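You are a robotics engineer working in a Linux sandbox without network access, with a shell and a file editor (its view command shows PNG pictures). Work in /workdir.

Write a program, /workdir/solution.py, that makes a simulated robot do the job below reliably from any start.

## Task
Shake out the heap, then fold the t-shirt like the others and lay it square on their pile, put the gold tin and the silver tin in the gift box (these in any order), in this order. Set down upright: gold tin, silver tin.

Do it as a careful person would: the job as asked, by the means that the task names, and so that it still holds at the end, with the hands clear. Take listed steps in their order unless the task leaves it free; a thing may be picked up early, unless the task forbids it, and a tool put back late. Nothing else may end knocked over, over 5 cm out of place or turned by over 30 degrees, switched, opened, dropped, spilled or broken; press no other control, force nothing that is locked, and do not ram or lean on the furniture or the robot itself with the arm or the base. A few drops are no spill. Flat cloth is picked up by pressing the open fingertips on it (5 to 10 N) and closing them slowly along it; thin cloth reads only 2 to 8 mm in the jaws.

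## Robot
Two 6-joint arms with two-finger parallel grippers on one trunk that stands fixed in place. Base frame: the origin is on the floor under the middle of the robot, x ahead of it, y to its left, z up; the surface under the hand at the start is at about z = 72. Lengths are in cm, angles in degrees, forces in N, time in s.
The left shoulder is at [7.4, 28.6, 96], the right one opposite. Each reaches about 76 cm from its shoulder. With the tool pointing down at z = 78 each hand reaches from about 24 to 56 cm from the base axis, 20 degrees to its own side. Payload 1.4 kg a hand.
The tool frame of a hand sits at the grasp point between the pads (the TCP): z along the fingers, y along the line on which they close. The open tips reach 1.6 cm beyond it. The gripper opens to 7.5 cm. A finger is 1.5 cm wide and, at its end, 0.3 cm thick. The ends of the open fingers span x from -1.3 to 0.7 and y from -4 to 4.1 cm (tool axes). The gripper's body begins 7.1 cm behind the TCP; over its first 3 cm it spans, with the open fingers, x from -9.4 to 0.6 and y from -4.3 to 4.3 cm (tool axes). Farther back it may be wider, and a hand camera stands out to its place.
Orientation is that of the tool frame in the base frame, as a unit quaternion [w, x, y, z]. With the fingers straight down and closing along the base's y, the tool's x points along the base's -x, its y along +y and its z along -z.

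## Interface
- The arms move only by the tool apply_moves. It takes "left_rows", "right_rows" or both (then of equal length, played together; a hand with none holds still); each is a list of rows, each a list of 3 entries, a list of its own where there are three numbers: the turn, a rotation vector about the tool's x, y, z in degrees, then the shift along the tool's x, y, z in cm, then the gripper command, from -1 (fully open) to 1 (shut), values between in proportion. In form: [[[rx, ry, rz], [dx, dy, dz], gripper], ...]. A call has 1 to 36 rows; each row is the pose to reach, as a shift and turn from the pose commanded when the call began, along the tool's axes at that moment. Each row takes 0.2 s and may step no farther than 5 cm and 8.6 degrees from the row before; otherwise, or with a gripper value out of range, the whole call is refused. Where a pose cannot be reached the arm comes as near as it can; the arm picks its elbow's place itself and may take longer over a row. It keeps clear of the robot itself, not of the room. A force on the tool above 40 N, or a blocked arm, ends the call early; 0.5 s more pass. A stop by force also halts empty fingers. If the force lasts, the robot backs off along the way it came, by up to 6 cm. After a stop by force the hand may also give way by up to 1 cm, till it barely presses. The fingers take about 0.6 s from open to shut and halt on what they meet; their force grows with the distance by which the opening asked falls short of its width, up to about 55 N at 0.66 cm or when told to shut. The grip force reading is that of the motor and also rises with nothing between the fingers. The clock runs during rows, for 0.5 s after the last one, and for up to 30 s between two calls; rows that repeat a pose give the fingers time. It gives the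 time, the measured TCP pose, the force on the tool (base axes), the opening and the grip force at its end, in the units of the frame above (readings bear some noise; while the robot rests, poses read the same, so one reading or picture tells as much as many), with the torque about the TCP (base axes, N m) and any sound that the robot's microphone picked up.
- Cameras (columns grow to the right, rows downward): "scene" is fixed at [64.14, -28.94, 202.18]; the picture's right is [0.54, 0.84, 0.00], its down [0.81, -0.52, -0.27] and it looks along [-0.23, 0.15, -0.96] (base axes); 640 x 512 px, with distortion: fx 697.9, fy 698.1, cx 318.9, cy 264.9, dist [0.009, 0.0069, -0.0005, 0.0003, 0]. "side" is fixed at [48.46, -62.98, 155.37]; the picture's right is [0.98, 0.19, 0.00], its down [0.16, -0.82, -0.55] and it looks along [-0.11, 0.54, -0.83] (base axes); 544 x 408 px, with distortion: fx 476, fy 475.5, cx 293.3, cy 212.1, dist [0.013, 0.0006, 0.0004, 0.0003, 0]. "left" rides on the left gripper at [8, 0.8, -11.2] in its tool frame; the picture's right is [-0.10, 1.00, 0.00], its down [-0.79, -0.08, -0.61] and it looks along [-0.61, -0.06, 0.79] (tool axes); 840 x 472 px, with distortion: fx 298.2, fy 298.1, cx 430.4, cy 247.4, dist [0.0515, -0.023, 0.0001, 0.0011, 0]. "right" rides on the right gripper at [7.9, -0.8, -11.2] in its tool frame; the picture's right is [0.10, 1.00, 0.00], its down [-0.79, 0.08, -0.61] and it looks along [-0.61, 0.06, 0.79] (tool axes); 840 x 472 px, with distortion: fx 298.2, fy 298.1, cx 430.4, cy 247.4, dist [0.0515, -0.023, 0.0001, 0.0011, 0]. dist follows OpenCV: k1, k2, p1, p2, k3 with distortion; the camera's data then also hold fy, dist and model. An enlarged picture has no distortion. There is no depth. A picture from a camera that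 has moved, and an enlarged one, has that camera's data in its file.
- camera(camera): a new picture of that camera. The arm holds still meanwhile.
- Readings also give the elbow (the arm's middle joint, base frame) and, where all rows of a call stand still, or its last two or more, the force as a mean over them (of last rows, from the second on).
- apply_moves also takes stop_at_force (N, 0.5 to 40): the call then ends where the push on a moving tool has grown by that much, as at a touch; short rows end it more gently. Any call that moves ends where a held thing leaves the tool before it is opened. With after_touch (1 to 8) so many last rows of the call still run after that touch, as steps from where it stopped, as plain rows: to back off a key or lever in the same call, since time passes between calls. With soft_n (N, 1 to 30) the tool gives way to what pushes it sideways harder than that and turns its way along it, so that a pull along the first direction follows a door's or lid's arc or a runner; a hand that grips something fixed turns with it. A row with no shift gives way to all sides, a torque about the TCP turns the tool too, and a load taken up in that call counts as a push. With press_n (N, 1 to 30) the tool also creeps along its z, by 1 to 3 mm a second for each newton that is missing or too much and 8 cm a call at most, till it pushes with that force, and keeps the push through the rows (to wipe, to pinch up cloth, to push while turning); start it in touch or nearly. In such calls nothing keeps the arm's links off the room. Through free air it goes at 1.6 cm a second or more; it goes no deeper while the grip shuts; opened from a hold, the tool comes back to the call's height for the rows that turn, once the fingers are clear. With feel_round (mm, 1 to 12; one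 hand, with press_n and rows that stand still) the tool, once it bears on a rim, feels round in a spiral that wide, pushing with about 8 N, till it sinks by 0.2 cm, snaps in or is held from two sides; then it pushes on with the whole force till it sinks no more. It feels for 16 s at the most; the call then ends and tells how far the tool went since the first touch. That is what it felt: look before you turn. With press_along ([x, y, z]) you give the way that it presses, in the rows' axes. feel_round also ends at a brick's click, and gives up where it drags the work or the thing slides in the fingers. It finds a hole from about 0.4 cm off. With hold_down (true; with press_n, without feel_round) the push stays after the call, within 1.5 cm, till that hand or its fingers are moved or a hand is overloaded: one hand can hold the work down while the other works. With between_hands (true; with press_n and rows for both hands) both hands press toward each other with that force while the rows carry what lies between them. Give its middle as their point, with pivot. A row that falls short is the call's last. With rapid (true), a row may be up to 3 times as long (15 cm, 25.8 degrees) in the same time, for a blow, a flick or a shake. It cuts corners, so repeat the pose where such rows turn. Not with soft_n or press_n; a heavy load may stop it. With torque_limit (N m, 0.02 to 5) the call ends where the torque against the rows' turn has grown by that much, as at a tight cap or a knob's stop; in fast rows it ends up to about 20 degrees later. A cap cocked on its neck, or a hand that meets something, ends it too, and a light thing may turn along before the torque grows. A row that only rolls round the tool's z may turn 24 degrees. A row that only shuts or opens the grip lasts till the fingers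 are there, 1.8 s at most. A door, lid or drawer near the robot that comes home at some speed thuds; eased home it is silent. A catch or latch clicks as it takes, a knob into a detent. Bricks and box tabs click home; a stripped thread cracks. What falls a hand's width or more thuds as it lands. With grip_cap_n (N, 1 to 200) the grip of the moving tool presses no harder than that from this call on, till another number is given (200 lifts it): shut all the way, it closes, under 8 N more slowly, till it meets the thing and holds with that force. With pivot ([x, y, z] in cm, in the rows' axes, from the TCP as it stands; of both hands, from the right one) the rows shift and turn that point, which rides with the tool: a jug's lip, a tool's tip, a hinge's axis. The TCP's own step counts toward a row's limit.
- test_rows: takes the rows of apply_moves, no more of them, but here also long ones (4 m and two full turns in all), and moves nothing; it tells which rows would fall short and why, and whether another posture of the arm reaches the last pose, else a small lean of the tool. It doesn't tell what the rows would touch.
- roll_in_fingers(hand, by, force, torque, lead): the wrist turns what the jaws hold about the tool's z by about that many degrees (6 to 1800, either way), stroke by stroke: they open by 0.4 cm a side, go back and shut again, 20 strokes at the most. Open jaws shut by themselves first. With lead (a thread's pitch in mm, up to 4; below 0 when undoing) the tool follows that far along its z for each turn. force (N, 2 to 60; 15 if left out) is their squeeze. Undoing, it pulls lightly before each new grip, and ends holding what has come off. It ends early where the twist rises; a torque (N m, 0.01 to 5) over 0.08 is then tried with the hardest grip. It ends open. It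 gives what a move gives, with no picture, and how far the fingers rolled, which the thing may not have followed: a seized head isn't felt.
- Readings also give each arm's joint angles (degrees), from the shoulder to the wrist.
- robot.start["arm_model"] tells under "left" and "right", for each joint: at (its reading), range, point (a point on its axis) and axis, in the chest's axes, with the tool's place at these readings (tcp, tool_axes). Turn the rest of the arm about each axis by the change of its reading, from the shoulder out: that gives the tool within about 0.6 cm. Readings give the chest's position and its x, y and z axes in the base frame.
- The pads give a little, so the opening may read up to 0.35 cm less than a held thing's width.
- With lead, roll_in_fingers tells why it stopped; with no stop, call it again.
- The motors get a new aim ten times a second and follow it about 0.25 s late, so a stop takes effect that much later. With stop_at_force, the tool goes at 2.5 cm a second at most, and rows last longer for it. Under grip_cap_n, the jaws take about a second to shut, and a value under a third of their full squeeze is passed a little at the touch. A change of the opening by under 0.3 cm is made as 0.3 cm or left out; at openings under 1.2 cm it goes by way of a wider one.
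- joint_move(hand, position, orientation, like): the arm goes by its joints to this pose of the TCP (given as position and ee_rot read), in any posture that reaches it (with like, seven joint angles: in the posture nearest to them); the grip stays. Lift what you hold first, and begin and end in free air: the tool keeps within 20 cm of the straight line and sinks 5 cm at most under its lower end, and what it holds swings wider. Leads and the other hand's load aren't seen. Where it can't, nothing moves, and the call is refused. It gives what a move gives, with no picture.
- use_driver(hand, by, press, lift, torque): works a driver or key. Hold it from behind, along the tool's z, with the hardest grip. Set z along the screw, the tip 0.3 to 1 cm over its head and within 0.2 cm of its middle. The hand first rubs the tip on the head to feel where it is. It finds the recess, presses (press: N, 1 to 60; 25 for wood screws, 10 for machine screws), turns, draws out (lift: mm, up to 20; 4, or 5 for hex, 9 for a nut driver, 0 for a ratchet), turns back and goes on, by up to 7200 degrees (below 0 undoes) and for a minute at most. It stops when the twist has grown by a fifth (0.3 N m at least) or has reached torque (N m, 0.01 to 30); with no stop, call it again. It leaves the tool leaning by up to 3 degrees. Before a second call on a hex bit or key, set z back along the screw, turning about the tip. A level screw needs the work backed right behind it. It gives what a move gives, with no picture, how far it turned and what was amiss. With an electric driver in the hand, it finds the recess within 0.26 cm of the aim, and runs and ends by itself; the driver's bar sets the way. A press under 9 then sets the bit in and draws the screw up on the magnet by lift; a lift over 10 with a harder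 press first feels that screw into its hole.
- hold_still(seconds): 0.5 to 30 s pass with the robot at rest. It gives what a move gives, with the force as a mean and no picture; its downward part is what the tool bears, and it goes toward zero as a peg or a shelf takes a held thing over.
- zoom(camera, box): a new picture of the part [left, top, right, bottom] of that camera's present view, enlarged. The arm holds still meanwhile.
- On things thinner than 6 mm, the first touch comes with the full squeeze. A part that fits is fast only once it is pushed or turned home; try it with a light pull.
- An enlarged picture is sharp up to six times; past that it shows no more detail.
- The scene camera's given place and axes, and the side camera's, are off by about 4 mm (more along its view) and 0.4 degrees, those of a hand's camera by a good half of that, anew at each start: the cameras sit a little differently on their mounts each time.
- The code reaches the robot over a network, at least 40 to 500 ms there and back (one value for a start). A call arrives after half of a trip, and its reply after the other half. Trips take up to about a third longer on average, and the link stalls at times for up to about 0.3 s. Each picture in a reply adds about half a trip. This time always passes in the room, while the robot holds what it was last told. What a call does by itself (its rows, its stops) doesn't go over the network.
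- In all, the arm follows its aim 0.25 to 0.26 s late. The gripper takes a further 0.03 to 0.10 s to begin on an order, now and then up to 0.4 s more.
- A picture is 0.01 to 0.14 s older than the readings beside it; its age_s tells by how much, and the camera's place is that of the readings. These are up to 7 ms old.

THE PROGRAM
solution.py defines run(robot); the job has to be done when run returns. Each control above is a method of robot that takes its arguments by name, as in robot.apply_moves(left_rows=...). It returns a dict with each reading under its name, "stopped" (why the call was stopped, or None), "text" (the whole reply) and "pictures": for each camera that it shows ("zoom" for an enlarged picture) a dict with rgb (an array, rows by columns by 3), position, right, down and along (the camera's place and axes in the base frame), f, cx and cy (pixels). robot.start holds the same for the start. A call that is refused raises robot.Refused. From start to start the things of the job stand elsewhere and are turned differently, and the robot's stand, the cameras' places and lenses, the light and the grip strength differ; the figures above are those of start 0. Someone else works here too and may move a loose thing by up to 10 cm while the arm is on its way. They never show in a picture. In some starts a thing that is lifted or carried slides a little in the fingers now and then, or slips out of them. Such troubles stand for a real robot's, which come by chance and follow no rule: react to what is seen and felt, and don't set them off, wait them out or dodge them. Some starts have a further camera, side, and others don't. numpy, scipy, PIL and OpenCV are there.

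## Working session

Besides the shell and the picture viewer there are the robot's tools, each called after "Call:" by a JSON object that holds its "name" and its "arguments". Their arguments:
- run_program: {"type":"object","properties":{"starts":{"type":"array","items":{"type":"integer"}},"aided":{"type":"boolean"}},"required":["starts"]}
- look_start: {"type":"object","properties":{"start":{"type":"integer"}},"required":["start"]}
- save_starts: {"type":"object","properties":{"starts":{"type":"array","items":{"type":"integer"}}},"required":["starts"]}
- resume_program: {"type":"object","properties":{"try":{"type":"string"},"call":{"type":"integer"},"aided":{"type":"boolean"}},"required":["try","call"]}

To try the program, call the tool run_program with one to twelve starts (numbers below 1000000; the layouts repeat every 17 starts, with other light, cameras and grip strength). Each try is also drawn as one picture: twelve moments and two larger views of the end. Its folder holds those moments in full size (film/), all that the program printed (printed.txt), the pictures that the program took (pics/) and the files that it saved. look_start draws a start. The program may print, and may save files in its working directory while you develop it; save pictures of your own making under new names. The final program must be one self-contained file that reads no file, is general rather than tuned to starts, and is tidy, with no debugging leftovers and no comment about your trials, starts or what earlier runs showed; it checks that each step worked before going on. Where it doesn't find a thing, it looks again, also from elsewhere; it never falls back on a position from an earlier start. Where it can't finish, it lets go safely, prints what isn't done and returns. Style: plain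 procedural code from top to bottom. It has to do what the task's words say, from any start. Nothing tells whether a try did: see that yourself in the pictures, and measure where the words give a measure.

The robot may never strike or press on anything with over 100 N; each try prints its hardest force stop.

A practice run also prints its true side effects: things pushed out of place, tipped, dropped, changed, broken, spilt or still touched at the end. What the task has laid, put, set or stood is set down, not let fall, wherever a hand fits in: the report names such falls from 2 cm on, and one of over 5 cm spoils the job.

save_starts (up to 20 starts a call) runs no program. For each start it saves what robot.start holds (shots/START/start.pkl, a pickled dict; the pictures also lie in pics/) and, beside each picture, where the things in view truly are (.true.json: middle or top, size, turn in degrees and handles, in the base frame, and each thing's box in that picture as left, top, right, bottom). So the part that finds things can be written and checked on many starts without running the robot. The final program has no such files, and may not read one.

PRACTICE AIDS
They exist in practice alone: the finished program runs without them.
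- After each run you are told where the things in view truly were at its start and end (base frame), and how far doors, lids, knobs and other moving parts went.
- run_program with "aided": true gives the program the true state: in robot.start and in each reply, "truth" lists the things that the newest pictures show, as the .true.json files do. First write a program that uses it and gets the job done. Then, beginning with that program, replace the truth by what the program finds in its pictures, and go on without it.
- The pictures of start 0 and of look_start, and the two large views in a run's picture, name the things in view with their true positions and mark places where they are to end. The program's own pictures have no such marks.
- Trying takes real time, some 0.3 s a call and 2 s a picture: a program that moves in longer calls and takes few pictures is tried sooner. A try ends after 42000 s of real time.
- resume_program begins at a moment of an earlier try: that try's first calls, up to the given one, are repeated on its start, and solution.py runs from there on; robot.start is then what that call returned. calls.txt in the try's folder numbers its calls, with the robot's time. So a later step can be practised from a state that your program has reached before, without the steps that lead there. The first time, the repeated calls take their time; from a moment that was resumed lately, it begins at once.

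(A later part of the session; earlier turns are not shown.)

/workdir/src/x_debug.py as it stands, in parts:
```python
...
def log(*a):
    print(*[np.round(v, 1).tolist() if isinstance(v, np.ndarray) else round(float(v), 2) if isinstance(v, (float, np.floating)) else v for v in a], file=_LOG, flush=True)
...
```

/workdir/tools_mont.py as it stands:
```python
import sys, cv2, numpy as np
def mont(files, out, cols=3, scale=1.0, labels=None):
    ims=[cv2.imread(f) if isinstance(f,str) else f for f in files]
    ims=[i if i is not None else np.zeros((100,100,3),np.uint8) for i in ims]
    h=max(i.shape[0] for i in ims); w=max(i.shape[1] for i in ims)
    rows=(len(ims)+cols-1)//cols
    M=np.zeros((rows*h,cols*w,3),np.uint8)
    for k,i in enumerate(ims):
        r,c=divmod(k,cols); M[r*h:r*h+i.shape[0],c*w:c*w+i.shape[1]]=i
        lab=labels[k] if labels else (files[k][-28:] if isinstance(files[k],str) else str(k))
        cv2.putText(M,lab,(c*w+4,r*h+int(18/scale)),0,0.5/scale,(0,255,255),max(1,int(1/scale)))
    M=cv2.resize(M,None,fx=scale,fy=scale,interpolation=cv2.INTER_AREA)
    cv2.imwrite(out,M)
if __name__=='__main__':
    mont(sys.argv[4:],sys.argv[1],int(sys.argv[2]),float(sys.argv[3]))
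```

View /workdir/tmp/m.png

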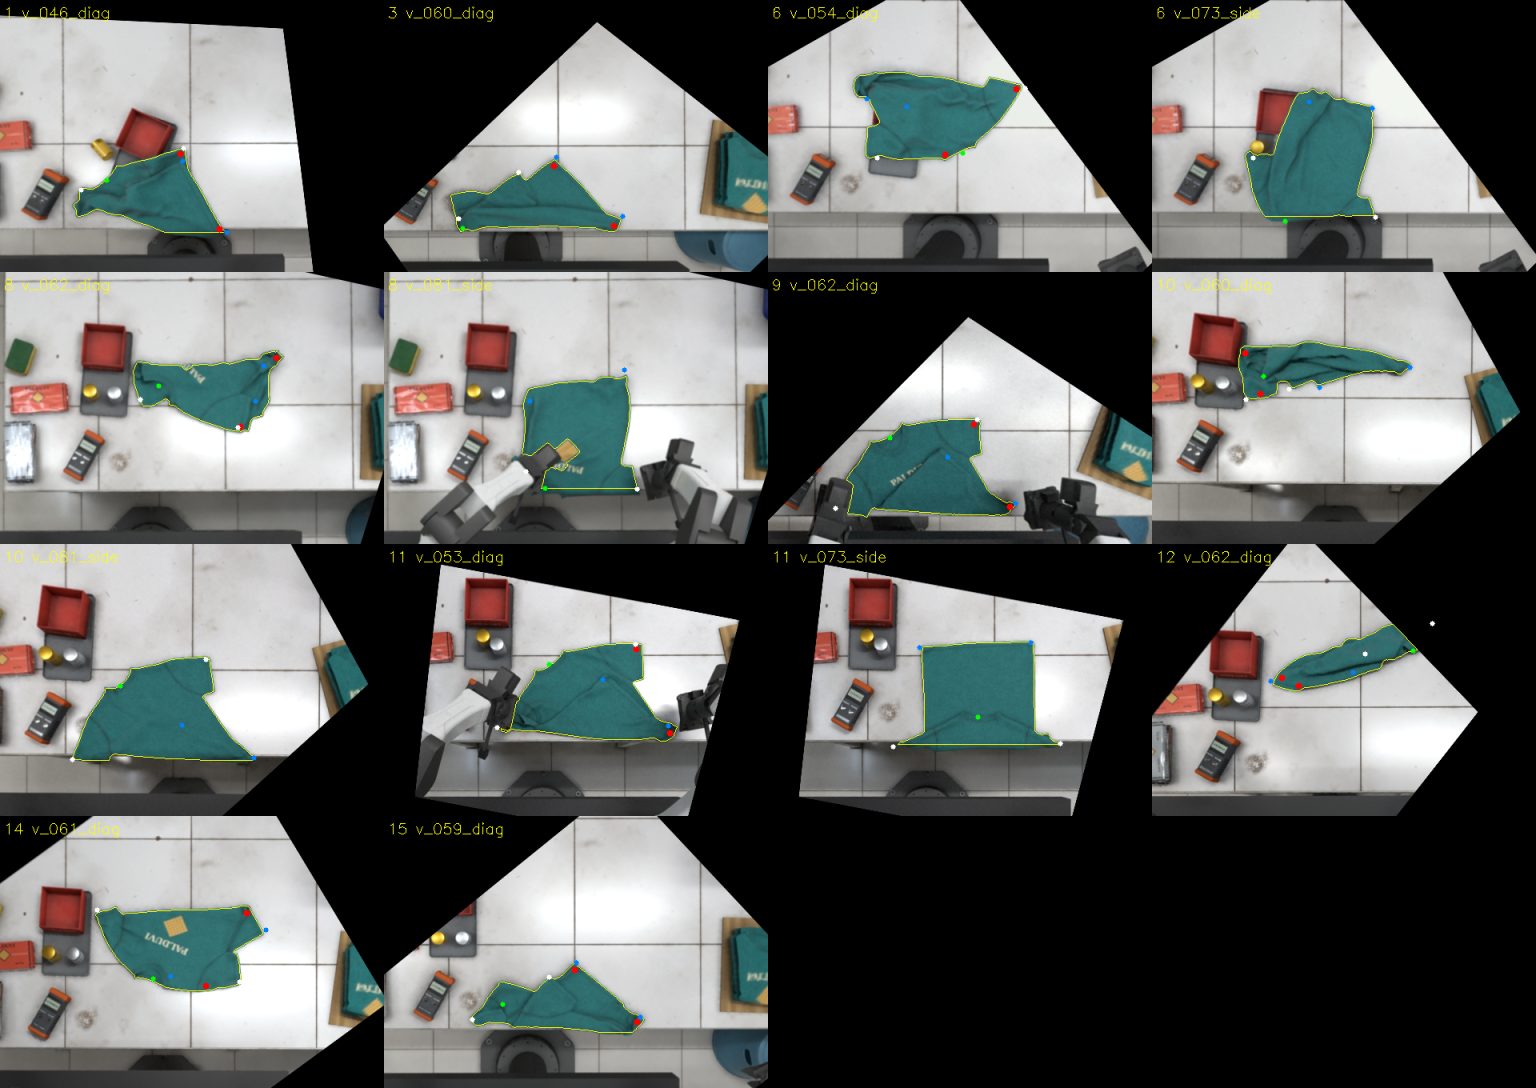

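```bash
cd /workdir && for s in 1 6 3 11; do echo == $s; sed -n 4,12p runs/008_start$s/log.txt | cut -c1-170; done; for s in 3 9 14 15; do echo == $s; tail -9 runs/008_start$s/log.txt | cut -c1-230; done
```

```text
== 1
4  t=7.1 real 7 n 17  l [27.6, 3.1, 86.0] b-12 t0 err[0.2, 0.2, 0.5] 1deg F[-0.5, 1.8, -1.2] w3.00
5  t=8.5 real 7 n 3  l [27.6, 3.1, 77.0] b-12 t0 err[0.4, -0.6, 0.3] 1deg F[0.1, -0.7, 0.9] w3.00
6  t=10.3 real 10 n 2 stopped in row 1 (left hand): the force on the tool changed by as much as was asked; the commanded pose now lies on the row's line, as far along as 
    TEXT time: 10.3 | left_position: [27.55, 2.99, 75.87] | left_ee_rot: [-0.001, 0.776, 0.631, 0.0] | left_ft_force: [-0.9, -0.4, 0.7] | left_torque: [-0.02, 0.0, -0.02]
7  t=12.2 real 11 n 5  l [27.6, 3.0, 76.0] b-12 t0 err[0.1, -0.1, -0.0] 0deg F[0.1, 0.5, -0.1] w0.00
8  t=16.5 real 16 n 18  l [46.0, 25.0, 76.5] b0 t0 err[-0.0, -0.3, -0.0] 0deg F[2.1, 0.1, -0.6] w0.00
9 let_go t=21.6 real 20 n 20  l [28.0, 40.0, 100.0] b24 t0 err[0.1, 0.1, 0.0] 1deg F[0.8, -0.8, -0.6] w3.50
10 see camera scene [[39, -41, 72], [44, -37, 72], [56, -40, 72], [48, -43, 72]] neck [46.7, -41.1, 79.6] open 0.17
tray [45.3, 0.1, 72.5] -110.0 wanted [59.3, 25.0]
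== 6
4  t=6.1 real 6 n 15  l [30.8, 3.2, 86.0] b-4 t0 err[-0.1, 0.2, 0.1] 1deg F[-1.6, 1.4, -0.1] w3.00
5  t=7.1 real 7 n 2  l [30.8, 3.2, 77.0] b-4 t0 err[0.3, -0.3, -0.0] 1deg F[0.2, -0.2, 1.0] w3.00
6  t=9.4 real 9 n 2 stopped in row 2 (left hand): the force on the tool changed by as much as was asked; the commanded pose now lies on the row's line, as far along as th
    TEXT time: 9.4 | left_position: [30.99, 2.88, 74.34] | left_ee_rot: [0.007, 0.729, 0.684, -0.001] | left_ft_force: [0.6, -1.3, 1.2] | left_torque: [0.02, -0.02, -0.01
7  t=11.1 real 12 n 5  l [31.0, 2.9, 74.4] b-4 t0 err[-0.2, 0.2, -0.0] 1deg F[0.4, 0.2, 0.5] w0.25
8  t=13.7 real 16 n 19 stopped in row 8 (left hand): the held thing left the tool; the commanded pose is now the measured one l [51.0, 25.0, 74.9] b0 t0 err[-5.6, -18.0, 
    TEXT time: 13.7 | left_position: [45.36, 6.97, 76.33] | left_ee_rot: [0.014, 0.712, 0.702, 0.001] | left_ft_force: [0.2, -0.7, 0.3] | left_torque: [-0.04, 0.0, 0.02] 
9 let_go t=18.7 real 20 n 20  l [28.0, 40.0, 100.0] b24 t0 err[-0.4, 0.6, -1.5] 1deg F[0.3, 0.4, -1.2] w3.51
10 see camera scene [[53, -31, 72], [55, -39, 74], [43, -40, 72], [60, -32, 72]] neck [47.9, -47.2, 72.3] open 0.16
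== 3
4  t=6.7 real 7 n 15  l [27.5, 5.7, 86.0] b2 t0 err[0.1, 0.4, 0.3] 1deg F[-1.3, 1.0, 0.0] w3.03
5  t=7.8 real 7 n 2  l [27.5, 5.7, 77.0] b2 t0 err[0.6, -0.6, 0.2] 1deg F[0.4, -0.1, -0.8] w3.03
6  t=10.4 real 10 n 2 stopped in row 2 (left hand): the force on the tool changed by as much as was asked; the commanded pose now lies on the row's line, as far along as 
    TEXT time: 10.4 | left_position: [27.82, 5.49, 74.08] | left_ee_rot: [0.01, 0.691, 0.722, -0.001] | left_ft_force: [0.9, -0.5, 1.3] | left_torque: [0.04, -0.03, -0.02
7  t=12.4 real 12 n 5  l [27.8, 5.5, 74.2] b2 t0 err[-0.2, 0.1, -0.0] 1deg F[1.8, -0.6, 1.9] w0.26
8  t=17.1 real 19 n 20  l [46.0, 30.0, 74.7] b0 t0 err[-0.1, -0.5, -0.8] 2deg F[1.6, -2.1, -1.2] w0.24
9 let_go t=22.3 real 24 n 20  l [28.0, 40.0, 100.0] b24 t0 err[-0.6, 0.3, -1.0] 1deg F[0.0, 0.1, -0.1] w3.54
10 see camera scene [[39, -36, 72], [44, -32, 72], [56, -35, 72], [48, -38, 72]] neck [46.7, -36.1, 79.6] open 0.17
tray [59.3, 29.0, 72.5] -93.0 wanted [59.3, 30.0]
== 11
4  t=7.0 real 7 n 15  l [37.0, -9.5, 86.0] b0 t12 err[0.3, -0.2, 1.0] 2deg F[-0.5, 1.6, -0.2] w2.94
5  t=8.2 real 8 n 3  l [37.0, -9.5, 77.0] b0 t6 err[-0.1, -0.2, 0.5] 2deg F[0.5, -1.1, 0.9] w2.94
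6  t=11.0 real 10 n 2 stopped in row 2 (left hand): the force on the tool changed by as much as was asked; the commanded pose now lies on the row's line, as far along as 
    TEXT time: 11.0 | left_position: [37.08, -9.7, 74.31] | left_ee_rot: [0.05, 0.705, 0.706, 0.041] | left_ft_force: [-0.7, -0.4, -0.1] | left_torque: [-0.02, -0.02, 0.0
7  t=13.3 real 13 n 5  l [37.1, -9.7, 74.4] b0 t6 err[-0.4, 0.1, 0.0] 1deg F[1.1, -0.5, 3.1] w0.29
8  t=18.2 real 21 n 21  l [56.0, 15.0, 74.9] b0 t6 err[-0.0, -0.6, -0.4] 2deg F[0.6, -0.4, -1.5] w0.26
9 let_go t=23.1 real 24 n 20  l [28.0, 40.0, 100.0] b24 t0 err[0.1, 0.3, -1.3] 2deg F[1.5, 0.7, 0.3] w3.56
10 see camera scene [[56, -54, 72], [54, -46, 74], [66, -46, 72], [49, -52, 72]] neck [61.1, -37.8, 72.3] open 0.17
tray [69.0, 13.1, 72.6] -92.0 wanted [69.3, 15.0]
== 3
58 let_go t=127.4 real 1828 n 15  l [28.0, 40.0, 100.0] b24 t0 err[-0.9, 0.7, -1.9] 2deg F[0.7, -0.2, 0.0] w3.54 | r [20.0, -56.0, 100.0] b-62 t2 err[0.1, -0.2, -0.5] 1deg F[-0.6, 1.5, -1.5] w3.50
59 see camera scene [[27, -30, 73], [46, -9, 72], [27, 22, 72], [41, 3, 72]] neck [23.5, 20.3, 75.3] open 0.41
60  camera side
apex (1, 1.0) corner (0, 4.1)
61 pinch t=130.6 real 1832 n 12  l [42.8, -8.0, 81.9] b-46 t14 err[-3.3, 12.4, 5.4] 19deg F[-1.7, 2.0, 0.4] w3.84 | r [24.0, -26.9, 81.9] b10 t14 err[-1.3, -10.1, 5.9] 24deg F[1.1, -1.3, -0.1] w3.81
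    TEXT time: 130.6 | left_position: [39.51, 4.39, 87.24] | left_ee_rot: [0.108, 0.234, 0.966, -0.031] | left_ft_force: [-1.7, 2.0, 0.4] | left_torque: [-0.01, -0.02, 0.0] | left_grip_width: 3.84 | left_grip_force: 0.0 | left_joi
62 pinch t=132.0 real 1833 n 7  l [42.8, -8.0, 74.4] b-46 t14 err[-2.9, 10.8, 11.0] 16deg F[0.0, 0.0, -0.3] w3.84 | r [24.0, -26.9, 74.4] b10 t14 err[-1.3, -10.0, 13.3] 24deg F[0.3, -0.5, 1.1] w4.11
    TEXT time: 132.0 | left_position: [39.9, 2.82, 85.39] | left_ee_rot: [0.106, 0.254, 0.961, -0.031] | left_ft_force: [0.0, 0.0, -0.3] | left_torque: [-0.02, -0.03, 0.02] | left_grip_width: 3.84 | left_grip_force: 0.1 | left_joi
63 pinch t=135.6 real 1836 n 12  l [39.9, 2.8, 85.4] b-31 t13 err[0.5, -0.4, -2.2] 1deg F[-0.1, 0.3, 0.9] w0.00 | r [22.7, -36.9, 87.7] b-14 t10 err[0.0, -0.0, -2.2] 1deg F[-0.2, -1.6, 0.3] w0.00
== 9
    TEXT time: 134.2 | left_position: [21.83, 24.58, 81.84] | left_ee_rot: [0.013, 0.103, 0.995, -0.001] | left_ft_force: [0.3, 0.0, -0.6] | left_torque: [-0.02, -0.04, 0.0] | left_grip_width: 3.54 | left_grip_force: 0.1 | left_jo
61 see camera scene [[37, -11, 73], [22, -32, 74], [49, -20, 73], [21, 24, 73]] neck [43.2, 6.9, 72.2] open 0.64
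62  camera side
apex (2, 0.1) corner (1, 2.0)
63 pinch t=137.1 real 1861 n 11  l [46.6, -18.7, 81.5] b-50 t40 err[-11.1, 20.2, 1.0] 25deg F[-1.0, 1.4, 0.1] w3.83 | r [21.1, -30.5, 81.8] b-2 t16 err[-0.0, -2.0, 0.6] 15deg F[1.5, -0.8, -0.5] w3.80
    TEXT time: 137.1 | left_position: [35.55, 1.57, 82.48] | left_ee_rot: [0.197, 0.27, 0.941, -0.049] | left_ft_force: [-1.0, 1.4, 0.1] | left_torque: [0.01, 0.01, -0.02] | left_grip_width: 3.83 | left_grip_force: 0.2 | left_join
64 pinch t=138.1 real 1862 n 9  l [46.6, -18.7, 74.0] b-50 t40 err[-9.9, 18.0, 7.4] 22deg F[-1.3, 1.1, 0.3] w3.83 | r [21.1, -30.5, 74.3] b-2 t16 err[-0.0, -2.1, 8.1] 15deg F[0.3, 0.0, 0.7] w4.09
    TEXT time: 138.1 | left_position: [36.69, -0.72, 81.4] | left_ee_rot: [0.209, 0.287, 0.933, -0.055] | left_ft_force: [-1.3, 1.1, 0.3] | left_torque: [0.03, 0.01, 0.03] | left_grip_width: 3.83 | left_grip_force: 0.2 | left_join
65 pinch t=141.4 real 1864 n 12  l [36.7, -0.7, 81.4] b-32 t25 err[0.1, -0.2, -1.9] 1deg F[0.9, 0.2, 0.7] w0.00 | r [21.1, -32.6, 82.4] b12 t5 err[-1.1, -0.0, -1.9] 1deg F[-0.6, -0.5, 0.6] w0.00
== 14
57 lay t=122.6 real 1637 n 5  l [26.0, 15.5, 110.0] b-12 t26 err[-0.5, -0.3, -2.4] 6deg F[-0.1, -4.5, 0.4] w0.31 | r [26.0, -33.5, 110.0] b12 t28 err[0.8, 1.3, 0.4] 4deg F[0.0, 3.4, 0.7] w0.24
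58 lay t=126.1 real 1703 n 14  l [63.0, 15.5, 76.0] b-12 t26 err[-0.2, -1.2, -1.4] 4deg F[-3.4, -0.7, 0.7] w0.31 | r [63.0, -33.5, 76.0] b12 t24 err[0.8, 1.1, 0.8] 2deg F[-3.5, 2.2, 0.9] w0.24
59 let_go t=135.0 real 1848 n 16  l [28.0, 40.0, 100.0] b24 t0 err[-0.4, 1.3, -3.4] 1deg F[1.0, 0.8, 0.2] w3.49 | r [20.0, -56.0, 100.0] b-62 t2 err[0.7, -0.0, 0.5] 1deg F[-0.4, 0.6, -0.1] w3.54
60 see camera scene [[59, -38, 72], [45, -8, 72], [66, 14, 72], [43, -30, 74]] neck [44.2, -3.0, 72.2] open 0.59
61  camera side
apex (3, 10.7) corner (0, 8.0)
62 pinch t=139.0 real 1854 n 14  l [41.3, -18.7, 81.7] b-54 t32 err[0.7, -0.4, 2.5] 3deg F[-2.2, 3.6, -0.9] w4.10 | r [63.8, -32.1, 81.7] b-2 t32 err[-0.9, -0.2, -0.2] 1deg F[-2.3, -0.6, 0.5] w3.83
63 pinch t=140.6 real 1860 n 4  l [41.3, -18.7, 74.2] b-54 t32 err[0.2, -0.5, 0.5] 3deg F[-1.0, 1.6, 0.5] w4.10 | r [63.8, -32.1, 74.2] b-2 t32 err[0.1, -0.1, -0.0] 1deg F[-1.1, 0.3, 1.0] w3.83
64 pinch t=149.5 real 1974 n 12  l [41.3, -18.7, 74.2] b-54 t32 err[1.6, -2.7, 0.3] 8deg F[-1.2, 2.3, 6.6] w0.27 | r [63.8, -32.1, 74.2] b-2 t32 err[2.8, 0.0, -1.1] 5deg F[-4.6, 0.5, 7.2] w0.00
== 15
56 lay t=118.4 real 1640 n 13  l [31.0, 16.7, 76.0] b-12 t0 err[0.8, -0.4, -1.9] 5deg F[-0.6, -1.2, 1.3] w0.28 | r [31.0, -34.7, 76.0] b12 t0 err[0.5, 0.8, -0.3] 4deg F[-0.1, 2.6, -0.1] w0.34
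57 let_go t=131.6 real 1884 n 15  l [28.0, 40.0, 100.0] b24 t0 err[0.2, 1.2, -3.2] 1deg F[-0.9, -1.3, -0.7] w3.48 | r [20.0, -56.0, 100.0] b-62 t2 err[-0.6, -0.7, -1.0] 2deg F[-0.9, 2.1, -1.1] w3.54
58 see camera scene [[32, -35, 73], [49, -15, 73], [31, 17, 72], [44, -7, 73]] neck [36.2, 7.8, 72.2] open 0.39
59  camera side
apex (1, 0.5) corner (0, 1.8)
60 pinch t=135.3 real 1889 n 13  l [46.2, -14.2, 81.7] b-48 t30 err[-0.7, -0.5, 2.0] 2deg F[-2.2, 3.9, 0.2] w4.08 | r [29.9, -34.0, 81.7] b-10 t30 err[0.6, 0.2, 0.9] 2deg F[0.1, -1.0, 0.8] w3.84
61 pinch t=136.1 real 1890 n 4  l [46.2, -14.2, 74.2] b-48 t30 err[-0.4, -0.7, 7.8] 2deg F[1.2, -1.5, 0.1] w4.08 | r [29.9, -34.0, 74.2] b-10 t30 err[0.5, 0.3, 7.2] 2deg F[-1.2, -1.2, 0.7] w3.84
    TEXT time: 136.1 | left_position: [45.8, -14.83, 81.98] | left_ee_rot: [0.252, 0.387, 0.879, -0.117] | left_ft_force: [1.2, -1.5, 0.1] | left_torque: [0.02, 0.03, 0.07] | left_grip_width: 4.08 | left_grip_force: 0.0 | left_joi
62 pinch t=139.4 real 1892 n 12  l [46.2, -14.2, 74.2] b-48 t30 err[-0.5, -0.8, 4.9] 2deg F[0.9, -1.4, -0.6] w0.00 | r [29.9, -34.0, 74.2] b-10 t30 err[0.6, 0.3, 6.4] 2deg F[0.7, 0.0, 6.8] w0.00
```

```bash
cd /workdir && tail -42 runs/008_start11/log.txt | cut -c1-215; grep -h TEXT runs/008_start*/log.txt | cut -c1-200 | sort | uniq -c | sort -rn | head -12
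```

```text
39 stretch t=90.3 real 1201 n 1  l [44.0, 4.9, 116.0] b-12 t46 err[-2.0, 0.8, -3.4] 1deg F[-0.2, -1.3, -0.9] w0.23 | r [44.0, -42.9, 116.0] b12 t42 err[-0.1, -0.2, 0.2] 1deg F[-1.5, 1.1, -1.8] w0.29
40 stretch t=91.2 real 1212 n 1  l [44.0, 5.9, 116.0] b-12 t46 err[-1.8, 0.5, -3.3] 1deg F[1.2, -2.6, 0.3] w0.23 | r [44.0, -43.9, 116.0] b12 t44 err[0.0, -0.0, -0.1] 2deg F[0.5, 0.2, -0.2] w0.29
41 stretch t=92.0 real 1223 n 1  l [44.0, 6.9, 116.0] b-12 t44 err[-1.9, 0.3, -3.4] 2deg F[-0.8, -2.0, -0.8] w0.23 | r [44.0, -44.9, 116.0] b12 t44 err[-0.1, 0.4, 0.2] 2deg F[-0.8, 3.4, -1.5] w0.29
42 stretch t=92.9 real 1233 n 1  l [44.0, 7.9, 116.0] b-12 t44 err[-1.9, 0.0, -3.1] 3deg F[0.9, -2.4, 1.5] w0.23 | r [44.0, -45.9, 116.0] b12 t44 err[-0.2, 0.8, 0.1] 3deg F[-0.9, 2.9, -2.3] w0.31
43 stretch t=94.0 real 1248 n 1  l [44.0, 8.9, 116.0] b-12 t42 err[-2.0, -0.3, -3.0] 4deg F[-1.6, -3.1, -0.9] w0.23 | r [44.0, -46.9, 116.0] b12 t46 err[-0.1, 1.2, -0.0] 4deg F[1.4, 2.4, 1.8] w0.31
44 stretch t=94.8 real 1257 n 1  l [44.0, 9.9, 116.0] b-12 t42 err[-1.7, -0.8, -3.1] 4deg F[1.0, -4.5, 1.2] w0.23 | r [44.0, -47.9, 116.0] b12 t46 err[-0.3, 1.7, 0.2] 5deg F[-0.9, 4.5, -1.6] w0.31
stretched 55.28 9.0
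45 stretch t=95.7 real 1267 n 1  l [44.0, 8.6, 116.0] b-12 t44 err[-1.7, -0.2, -3.0] 4deg F[2.3, -3.4, 0.5] w0.23 | r [44.0, -46.6, 116.0] b12 t46 err[-0.1, 0.8, -0.6] 5deg F[1.2, 1.4, 1.4] w0.31
46 shake<stretch t=97.3 real 1290 n 4  l [44.0, 8.6, 116.0] b-12 t44 err[-2.2, -0.3, -2.2] 5deg F[-1.0, -1.0, -0.6] w0.23 | r [44.0, -46.6, 116.0] b12 t46 err[-0.4, 1.0, 0.5] 3deg F[-0.6, 3.2, -1.1] w0.31
47  camera side
48  camera scene [[45, -44, 116], [45, -23, 96], [43, 10, 111], [42, -32, 82]] neck [43.4, -6.2, 89.4] open 0.17
ends [(2, 2.1), (0, 2.2)]
49 lay t=99.6 real 1327 n 5  l [66.0, 8.6, 110.0] b-12 t66 err[-2.4, -0.2, -2.3] 3deg F[-0.8, -1.7, -0.9] w0.23 | r [66.0, -46.6, 110.0] b12 t68 err[-0.3, 1.2, -0.1] 3deg F[1.4, 0.4, 0.7] w0.29
50 lay t=102.6 real 1380 n 12  l [36.0, 8.6, 76.0] b-12 t0 err[0.7, -1.0, -1.9] 6deg F[1.5, -1.9, 6.0] w0.21 | r [36.0, -46.6, 76.0] b12 t0 err[0.4, 1.2, 0.7] 4deg F[0.6, 2.2, 1.1] w0.31
51 let_go t=104.1 real 1407 n 15  l [28.0, 40.0, 100.0] b24 t0 err[8.8, -32.8, -25.6] 38deg F[-0.5, 0.0, -0.2] w1.72 | r [20.0, -56.0, 100.0] b-62 t2 err[16.3, 9.4, -23.4] 74deg F[-1.2, 1.1, -0.2] w1.79
    TEXT time: 104.1 | left_position: [36.83, 7.23, 74.39] | left_ee_rot: [0.045, 0.111, 0.992, -0.046] | left_ft_force: [-0.5, 0.0, -0.2] | left_torque: [-0.01, 0.0, 0.01] | left_grip_width: 1.72 | left_grip_force:
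52 see camera scene [[38, -44, 74], [53, -24, 73], [38, 10, 72], [64, -34, 72]] neck [57.4, -6.6, 72.3] open 0.61
53  camera side
apex (3, 1.1) corner (0, 2.1)
other pair
54 pinch t=106.7 real 1448 n 7  l [36.3, 7.0, 81.8] b-37 t20 err[-1.6, 2.0, -1.8] 2deg F[1.2, -0.5, -0.1] w3.93 | r [61.7, -33.8, 81.8] b-4 t20 err[-0.1, -0.1, 0.4] 1deg F[0.1, -0.5, 0.6] w3.90
55 pinch t=108.0 real 1454 n 3  l [36.3, 7.0, 74.3] b-37 t20 err[-0.2, 0.3, 0.6] 2deg F[-1.8, 2.4, 0.6] w3.93 | r [61.7, -33.8, 74.3] b-4 t20 err[0.0, -0.1, 0.3] 1deg F[-3.5, -0.2, 0.7] w3.90
56 pinch t=116.8 real 1599 n 12  l [36.3, 7.0, 74.3] b-37 t20 err[0.7, -0.5, 0.0] 1deg F[-1.7, 0.2, 7.9] w0.29 | r [61.7, -33.8, 74.3] b-4 t20 err[1.8, 0.1, -0.6] 5deg F[-2.1, 0.5, 7.5] w0.26
57 stretch t=120.1 real 1658 n 13  l [44.0, 2.6, 126.0] b-12 t70 err[-0.6, -0.5, -1.7] 1deg F[0.0, 0.7, -1.9] w0.29 | r [44.0, -40.6, 126.0] b12 t62 err[-2.1, -0.5, -3.8] 1deg F[-1.6, 1.8, -2.4] w0.26
58 stretch t=121.0 real 1672 n 1  l [44.0, 4.1, 126.0] b-12 t68 err[-0.7, -1.1, -2.1] 2deg F[0.0, -0.3, -1.8] w0.29 | r [44.0, -42.1, 126.0] b12 t64 err[-2.3, -0.2, -3.5] 1deg F[-0.8, 1.2, -0.8] w0.26
59 stretch t=121.8 real 1686 n 1  l [44.0, 5.1, 126.0] b-12 t68 err[-0.5, -1.2, -2.3] 2deg F[0.4, -2.3, 1.6] w0.29 | r [44.0, -43.1, 126.0] b12 t64 err[-2.2, -0.2, -3.8] 1deg F[-2.1, 2.5, -1.9] w0.26
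60 stretch t=122.7 real 1700 n 1  l [44.0, 6.1, 126.0] b-12 t66 err[-0.9, -1.1, -1.6] 1deg F[-2.1, 0.0, -2.4] w0.29 | r [44.0, -44.1, 126.0] b12 t66 err[-2.1, -0.1, -3.8] 2deg F[1.1, 0.6, 1.1] w0.26
61 stretch t=123.5 real 1714 n 1  l [44.0, 7.1, 126.0] b-12 t66 err[-0.6, -1.8, -2.0] 2deg F[0.7, -1.9, 1.6] w0.29 | r [44.0, -45.1, 126.0] b12 t66 err[-2.1, 0.2, -3.7] 2deg F[-0.1, 2.5, -1.4] w0.26
62 stretch t=124.3 real 1727 n 1  l [44.0, 8.1, 126.0] b-12 t66 err[-0.8, -2.1, -2.0] 3deg F[0.3, -3.6, 1.5] w0.29 | r [44.0, -46.1, 126.0] b12 t68 err[-2.2, 0.7, -3.4] 3deg F[1.1, 1.9, 1.2] w0.26
63 stretch t=125.2 real 1743 n 1  l [44.0, 9.1, 126.0] b-12 t64 err[-0.9, -2.4, -1.6] 3deg F[-1.5, -2.3, -2.5] w0.29 | r [44.0, -47.1, 126.0] b12 t68 err[-2.2, 1.2, -3.7] 4deg F[0.1, 4.3, -1.4] w0.26
64 stretch t=126.2 real 1761 n 1  l [44.0, 10.1, 126.0] b-12 t64 err[-0.7, -3.1, -2.0] 4deg F[0.4, -4.4, 0.6] w0.29 | r [44.0, -48.1, 126.0] b12 t70 err[-2.2, 1.7, -3.3] 5deg F[0.1, 4.4, -0.7] w0.26
stretched 53.36 8.8
65 stretch t=127.2 real 1778 n 1  l [44.0, 7.7, 126.0] b-12 t66 err[-0.8, -1.6, -1.5] 3deg F[-1.0, -1.8, -1.0] w0.29 | r [44.0, -45.7, 126.0] b12 t66 err[-2.0, 0.4, -4.2] 4deg F[0.2, 0.4, -0.1] w0.26
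66 shake<stretch t=128.9 real 1809 n 4  l [44.0, 7.7, 126.0] b-12 t66 err[-0.8, -1.6, -1.3] 2deg F[-0.8, 0.1, -3.1] w0.29 | r [44.0, -45.7, 126.0] b12 t66 err[-1.9, 0.4, -3.5] 3deg F[-0.8, 2.0, -0.4] w0.26
67  camera side
68  camera scene [[43, -34, 87], [45, -1, 90], [44, 6, 122], [43, -45, 122]] neck [46.4, -19.5, 112.9] open 0.14
ends [(2, 0.7), (3, 1.3)]
69 lay t=131.3 real 1848 n 7  l [71.3, 7.7, 118.0] b-12 t92 err[-1.2, -1.5, -2.4] 3deg F[-3.9, 0.7, -2.8] w0.29 | r [71.3, -45.7, 118.0] b12 t92 err[-2.1, 0.5, -4.0] 3deg F[0.1, 1.1, 0.0] w0.26
70 lay t=135.0 real 1900 n 15  l [34.0, 7.7, 76.0] b-12 t0 err[0.2, -1.1, -0.7] 4deg F[0.5, -3.4, 0.5] w0.29 | r [34.0, -45.7, 76.0] b12 t0 err[-0.9, 1.0, -2.2] 5deg F[0.9, 4.4, 10.3] w0.26
71 let_go t=143.7 real 1986 n 15  l [28.0, 40.0, 100.0] b24 t0 err[-0.7, -0.1, -0.9] 2deg F[0.1, -0.1, -1.2] w3.48 | r [20.0, -56.0, 100.0] b-62 t2 err[-1.7, -0.1, -3.8] 1deg F[0.0, -1.0, 0.4] w3.46
72 see camera scene [[64, -37, 72], [62, -2, 73], [32, 6, 71], [32, -46, 70]] neck [40.8, -20.7, 72.7] open 0.67
73  camera side
      1     TEXT time: 97.2 | left_position: [39.58, 6.86, 86.98] | left_ee_rot: [0.137, 0.181, 0.973, -0.028] | left_ft_force: [-2.1, 1.0, 0.0] | left_torque: [0.01, 0.0, 0.02] | left_grip_width: 4.06 | left
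      1     TEXT time: 96.3 | left_position: [38.92, 8.95, 88.65] | left_ee_rot: [0.134, 0.156, 0.978, -0.025] | left_ft_force: [-1.7, 1.5, -0.8] | left_torque: [-0.04, -0.01, 0.03] | left_grip_width: 3.76 | 
      1     TEXT time: 9.4 | left_position: [30.99, 2.88, 74.34] | left_ee_rot: [0.007, 0.729, 0.684, -0.001] | left_ft_force: [0.6, -1.3, 1.2] | left_torque: [0.02, -0.02, -0.01] | left_grip_width: 3.0 | lef
      1     TEXT time: 85.8 | left_position: [28.41, 40.79, 98.82] | left_ee_rot: [-0.001, -0.203, 0.979, -0.012] | left_ft_force: [-0.5, -0.9, 0.1] | left_mean force: [0.74, 0.26, 0.39] | left_torque: [-0.01
      1     TEXT time: 177.5 | left_position: [28.03, 0.09, 74.25] | left_ee_rot: [0.031, 0.101, 0.994, -0.03] | left_ft_force: [1.4, -1.3, 5.5] | left_torque: [0.08, -0.02, -0.02] | left_grip_width: 3.53 | l
      1     TEXT time: 175.9 | left_position: [29.74, -1.19, 74.3] | left_ee_rot: [0.064, 0.1, 0.992, -0.052] | left_ft_force: [1.5, 0.1, 15.5] | left_torque: [0.04, -0.17, -0.02] | left_grip_width: 0.27 | le
      1     TEXT time: 139.9 | left_position: [51.19, 9.08, 80.63] | left_ee_rot: [0.084, 0.198, 0.977, 0.002] | left_ft_force: [1.2, -0.7, 0.1] | left_torque: [0.0, 0.0, -0.02] | left_grip_width: 3.81 | left
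      1     TEXT time: 139.0 | left_position: [51.12, 9.09, 80.69] | left_ee_rot: [0.083, 0.199, 0.976, 0.002] | left_ft_force: [-2.2, 1.6, -0.5] | left_torque: [0.01, -0.05, -0.01] | left_grip_width: 3.81 | 
      1     TEXT time: 138.1 | left_position: [36.69, -0.72, 81.4] | left_ee_rot: [0.209, 0.287, 0.933, -0.055] | left_ft_force: [-1.3, 1.1, 0.3] | left_torque: [0.03, 0.01, 0.03] | left_grip_width: 3.83 | le
      1     TEXT time: 137.1 | left_position: [35.55, 1.57, 82.48] | left_ee_rot: [0.197, 0.27, 0.941, -0.049] | left_ft_force: [-1.0, 1.4, 0.1] | left_torque: [0.01, 0.01, -0.02] | left_grip_width: 3.83 | le
      1     TEXT time: 136.1 | left_position: [45.8, -14.83, 81.98] | left_ee_rot: [0.252, 0.387, 0.879, -0.117] | left_ft_force: [1.2, -1.5, 0.1] | left_torque: [0.02, 0.03, 0.07] | left_grip_width: 4.08 | l
      1     TEXT time: 134.2 | left_position: [21.83, 24.58, 81.84] | left_ee_rot: [0.013, 0.103, 0.995, -0.001] | left_ft_force: [0.3, 0.0, -0.6] | left_torque: [-0.02, -0.04, 0.0] | left_grip_width: 3.54 | 
```

```bash
cd /workdir && cat runs/008_start15/calls.txt | sed -n '56,64p' | cut -c1-400; echo; grep -h -o -E "(stopped|short|row [0-9]+)[^|]{0,260}" runs/008_start{3,9,11,15}/calls.txt | cut -c1-300 | sort | uniq -c | sort -rn | head; ls runs/008_start15; ls runs/008_start15/pics | head -30 | tr '\n' ' '
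```

```text
56 118.4 s apply_moves
57 131.6 s apply_moves
58 131.8 s camera
59 132.0 s camera
60 135.3 s apply_moves
61 136.1 s apply_moves
62 139.4 s apply_moves

calls.txt
film
film.png
log.txt
pics
printed.txt
solution.py
v_010_heap.png
v_017_strip.png
v_025_strip.png
v_033_strip.png
v_041_strip.png
v_059_diag.png
000_left.json 000_left.png 000_right.json 000_right.png 000_scene.json 000_scene.png 000_side.json 000_side.png 002_scene.json 002_scene.png 003_side.json 003_side.png 013_scene.json 013_scene.png 023_scene.json 023_scene.png 033_scene.json 033_scene.png 044_scene.json 044_scene.png 055_scene.json 055_scene.png 069_side.json 069_side.png 070_scene.json 070_scene.png 075_scene.json 075_scene.png 076_side.json 076_side.png 
```

```bash
cd /workdir && python3 - <<'E'
import glob,cv2
from tools_mont import mont
ims=[];lab=[]
for s in (3,8,9,10,11,12,14,15):
    fs=sorted(glob.glob(f'runs/008_start{s}/v_*strip.png'))
    for k in range(4):
        if k<len(fs): ims.append(cv2.imread(fs[k])[130:290,70:430]); lab.append(f'{s}.{k}')
        else: ims.append(ims[-1]*0); lab.append('')
mont(ims,'tmp/m.png',4,1.0,lab)
E
grep -E "^(ends|stretched)" runs/008_start*/log.txt | sed 's/runs.008_//;s/.log.txt//' | paste - - 
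```

```text
start1:stretched 57.15 10.3	start1:ends [(2, 5.2), (0, 1.4)]
start10:stretched 49.76 9.0	start10:ends [(2, 4.5), (0, 3.8)]
start10:stretched 55.2 7.5	start10:ends [(2, 1.9), (0, 2.2)]
start11:stretched 55.28 9.0	start11:ends [(2, 2.1), (0, 2.2)]
start11:stretched 53.36 8.8	start11:ends [(2, 0.7), (3, 1.3)]
start12:stretched 53.05 9.1	start12:ends [(1, 0.4), (3, 6.3)]
start14:stretched 49.0 9.6	start14:ends [(2, 1.9), (0, 3.2)]
start15:stretched 51.31 8.4	start15:ends [(2, 1.0), (0, 3.0)]
start3:stretched 50.34 10.2	start3:ends [(2, 2.3), (0, 1.1)]
start6:stretched 56.54 9.3	start6:ends [(0, 3.4), (2, 0.2)]
start6:stretched 35.23 9.9	start6:ends [(3, 5.8), (2, 1.5)]
start8:stretched 47.18 7.8	start8:ends [(2, 1.6), (1, 6.9)]
start8:stretched 39.12 11.0	start8:ends [(2, 0.7), (3, 1.0)]
start9:stretched 57.3 7.1	start9:ends [(3, 0.3), (1, 2.4)]
```

View /workdir/tmp/m.png

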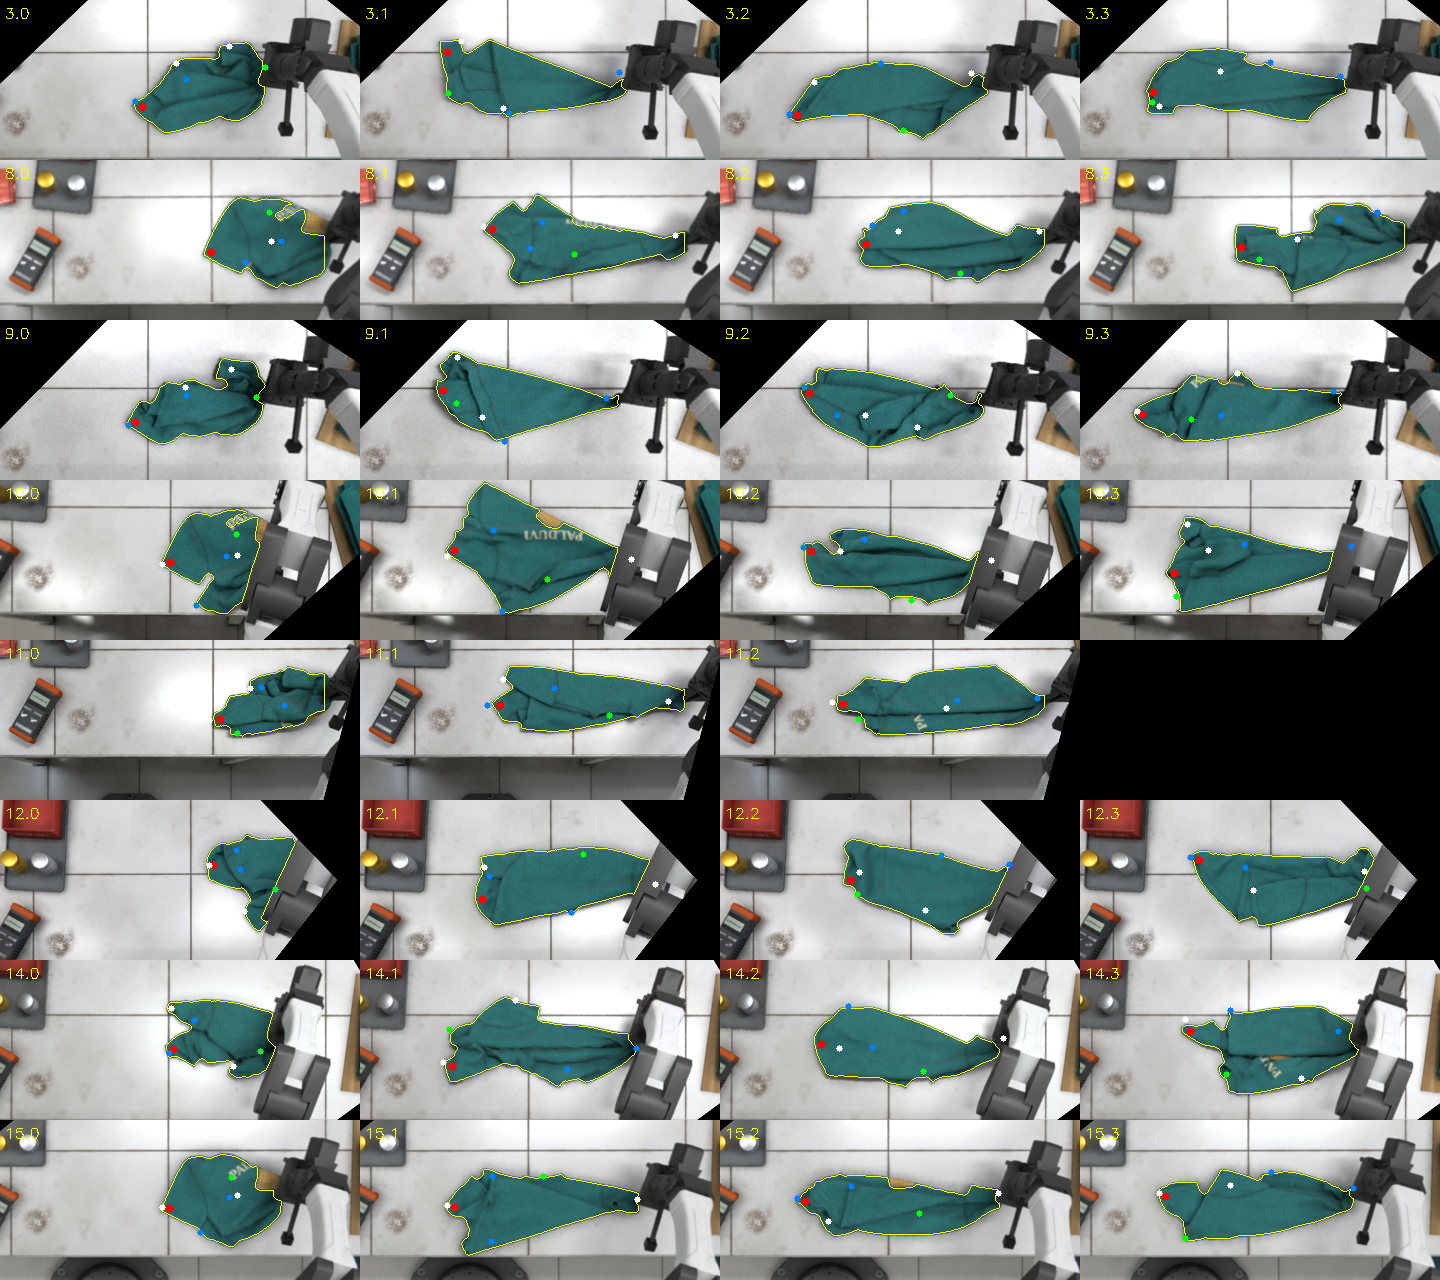

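```bash
cd /workdir && python3 - <<'E'
import re,glob
for s in (3,9,11,14,15):
    t0=0;out=[]
    for l in open(f'runs/008_start{s}/log.txt'):
        m=re.match(r'(\d+) (\S*) t=([\d.]+) real (\d+) n (\d+)',l)
        if m:
            t=float(m[3]); n=int(m[5]); 
            if t-t0>0.2*n+1.7: out.append(f"{m[1]}{m[2]}:n{n}:{t-t0:.1f}")
            t0=t
    print(s,' '.join(out))
E
sed -n 13,40p runs/008_start14/log.txt | cut -c1-150
```

```text
3 6:n2:2.6 29pinch:n12:4.7 37pinch:n12:4.5 44pinch:n12:4.6
9 6:n2:2.7 21pinch:n12:5.0 29pinch:n12:4.5 37pinch:n12:4.8 44pinch:n12:8.8
11 6:n2:2.8 29pinch:n12:4.4 56pinch:n12:8.8 71let_go:n15:8.7
14 6:n2:2.7 21pinch:n12:8.9 59let_go:n16:8.9 64pinch:n12:8.9
15 6:n2:2.5 21pinch:n12:4.4 29pinch:n12:4.3 44pinch:n12:4.6 57let_go:n15:13.2
11  t=24.6 real 27 n 8  r [48.8, -36.1, 90.0] b-8 t0 err[-0.4, 0.1, -0.1] 0deg F[-2.1, 0.2, -0.3] w4.01
12  t=26.2 real 47 n 5  r [48.8, -36.1, 77.5] b-8 t0 err[0.2, 0.0, 0.6] 0deg F[-0.1, -0.7, 2.0] w4.01
13  t=28.2 real 119 n 4  r [48.8, -36.1, 77.5] b-8 t0 err[0.0, 0.1, -0.1] 0deg F[1.3, 0.8, 1.6] w0.70
14  t=31.8 real 220 n 14  r [42.0, -12.0, 131.0] b27 t70 err[0.0, -0.3, -1.1] 2deg F[0.9, -0.3, 0.9] w0.63
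15 shake t=33.6 real 263 n 4  r [42.0, -12.0, 131.0] b27 t70 err[-0.1, -0.5, -1.1] 1deg F[-0.6, -0.7, -1.2] w0.63
16  t=38.7 real 393 n 22  r [42.0, -42.0, 77.0] b-18 t0 err[-0.3, 0.5, 0.6] 1deg F[-1.4, 0.7, -0.3] w0.51
17 see camera scene [[39, -15, 72], [47, -21, 73], [36, -31, 72], [50, -15, 73]] neck [39.7, -37.7, 75.5] open 0.25
strip 0 length 27.34 held (2, 12.1) tip (0, 1.1)
18  t=40.5 real 430 n 4  r [42.0, -42.0, 86.0] b-18 t0 err[0.0, 0.1, -0.9] 2deg F[-0.6, -0.4, -0.8] w3.96
19 pinch t=42.4 real 435 n 6  r [40.2, -16.0, 81.9] b22 t0 err[-0.2, -0.4, 0.8] 1deg F[-2.2, -0.5, -0.7] w3.96
20 pinch t=43.6 real 442 n 3  r [40.2, -16.0, 74.4] b22 t0 err[0.4, 0.2, 0.5] 1deg F[-0.5, 0.0, -0.5] w3.96
21 pinch t=52.5 real 621 n 12  r [40.2, -16.0, 74.4] b22 t0 err[0.6, -0.1, -0.4] 1deg F[-0.5, -0.6, 7.4] w0.24
22  t=56.0 real 684 n 14  r [42.0, -2.0, 131.0] b38 t76 err[-0.4, 0.2, -2.6] 3deg F[-1.9, -0.4, -3.1] w0.24
23 shake t=57.6 real 701 n 4  r [42.0, -2.0, 131.0] b38 t76 err[0.0, 0.4, -1.7] 1deg F[-1.3, -0.6, -1.4] w0.24
24  t=62.1 real 764 n 19  r [42.0, -42.0, 77.0] b-18 t0 err[-0.6, 0.1, 0.4] 1deg F[-1.9, 1.5, 0.8] w0.24
25 see camera scene [[40, -42, 77], [35, -24, 73], [37, 6, 72], [52, -11, 72]] neck [45.0, 5.0, 72.9] open 0.38
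strip 1 length 48.4 held (0, 1.1) tip (2, 0.6)
26  t=63.9 real 793 n 4  r [42.0, -42.0, 86.0] b-18 t0 err[0.4, -0.2, -0.5] 2deg F[0.0, 0.8, -0.2] w3.98
27 pinch t=66.7 real 797 n 11  r [35.8, 4.5, 81.9] b49 t0 err[-0.3, -0.3, 0.8] 1deg F[-2.2, -1.9, -0.1] w3.98
28 pinch t=68.0 real 803 n 3  r [35.8, 4.5, 74.4] b49 t0 err[-0.1, 0.4, 0.5] 1deg F[0.1, -0.4, 0.6] w3.98
29 pinch t=71.5 real 861 n 12  r [35.8, 4.5, 74.4] b49 t0 err[0.2, 0.2, -0.2] 1deg F[1.5, 1.1, 7.3] w0.26
30  t=75.2 real 917 n 14  r [42.0, 8.4, 131.0] b47 t84 err[-0.3, 0.4, -2.5] 3deg F[0.8, 0.6, -0.5] w0.26
31 shake t=76.7 real 938 n 4  r [42.0, 8.4, 131.0] b47 t84 err[0.6, 0.6, -2.3] 2deg F[-1.0, -0.8, -0.7] w0.26
32  t=80.8 real 1003 n 17  r [42.0, -42.0, 77.0] b-18 t0 err[-0.9, -0.5, 1.0] 1deg F[-1.3, 0.4, 0.0] w0.24
33 see camera scene [[51, -5, 72], [40, -11, 72], [43, -43, 77], [40, -2, 72]] neck [34.5, -23.4, 72.8] open 0.36
strip 2 length 46.3 held (2, 1.9) tip (3, 6.1)
34  t=82.5 real 1026 n 4  r [42.0, -42.0, 86.0] b-18 t0 err[0.1, -0.2, -0.6] 2deg F[-0.7, -0.6, -1.0] w4.03
35 pinch t=85.2 real 1028 n 10  r [41.4, 2.2, 81.9] b42 t2 err[-0.2, 0.2, 1.1] 1deg F[-2.3, -2.8, -0.3] w4.03
```

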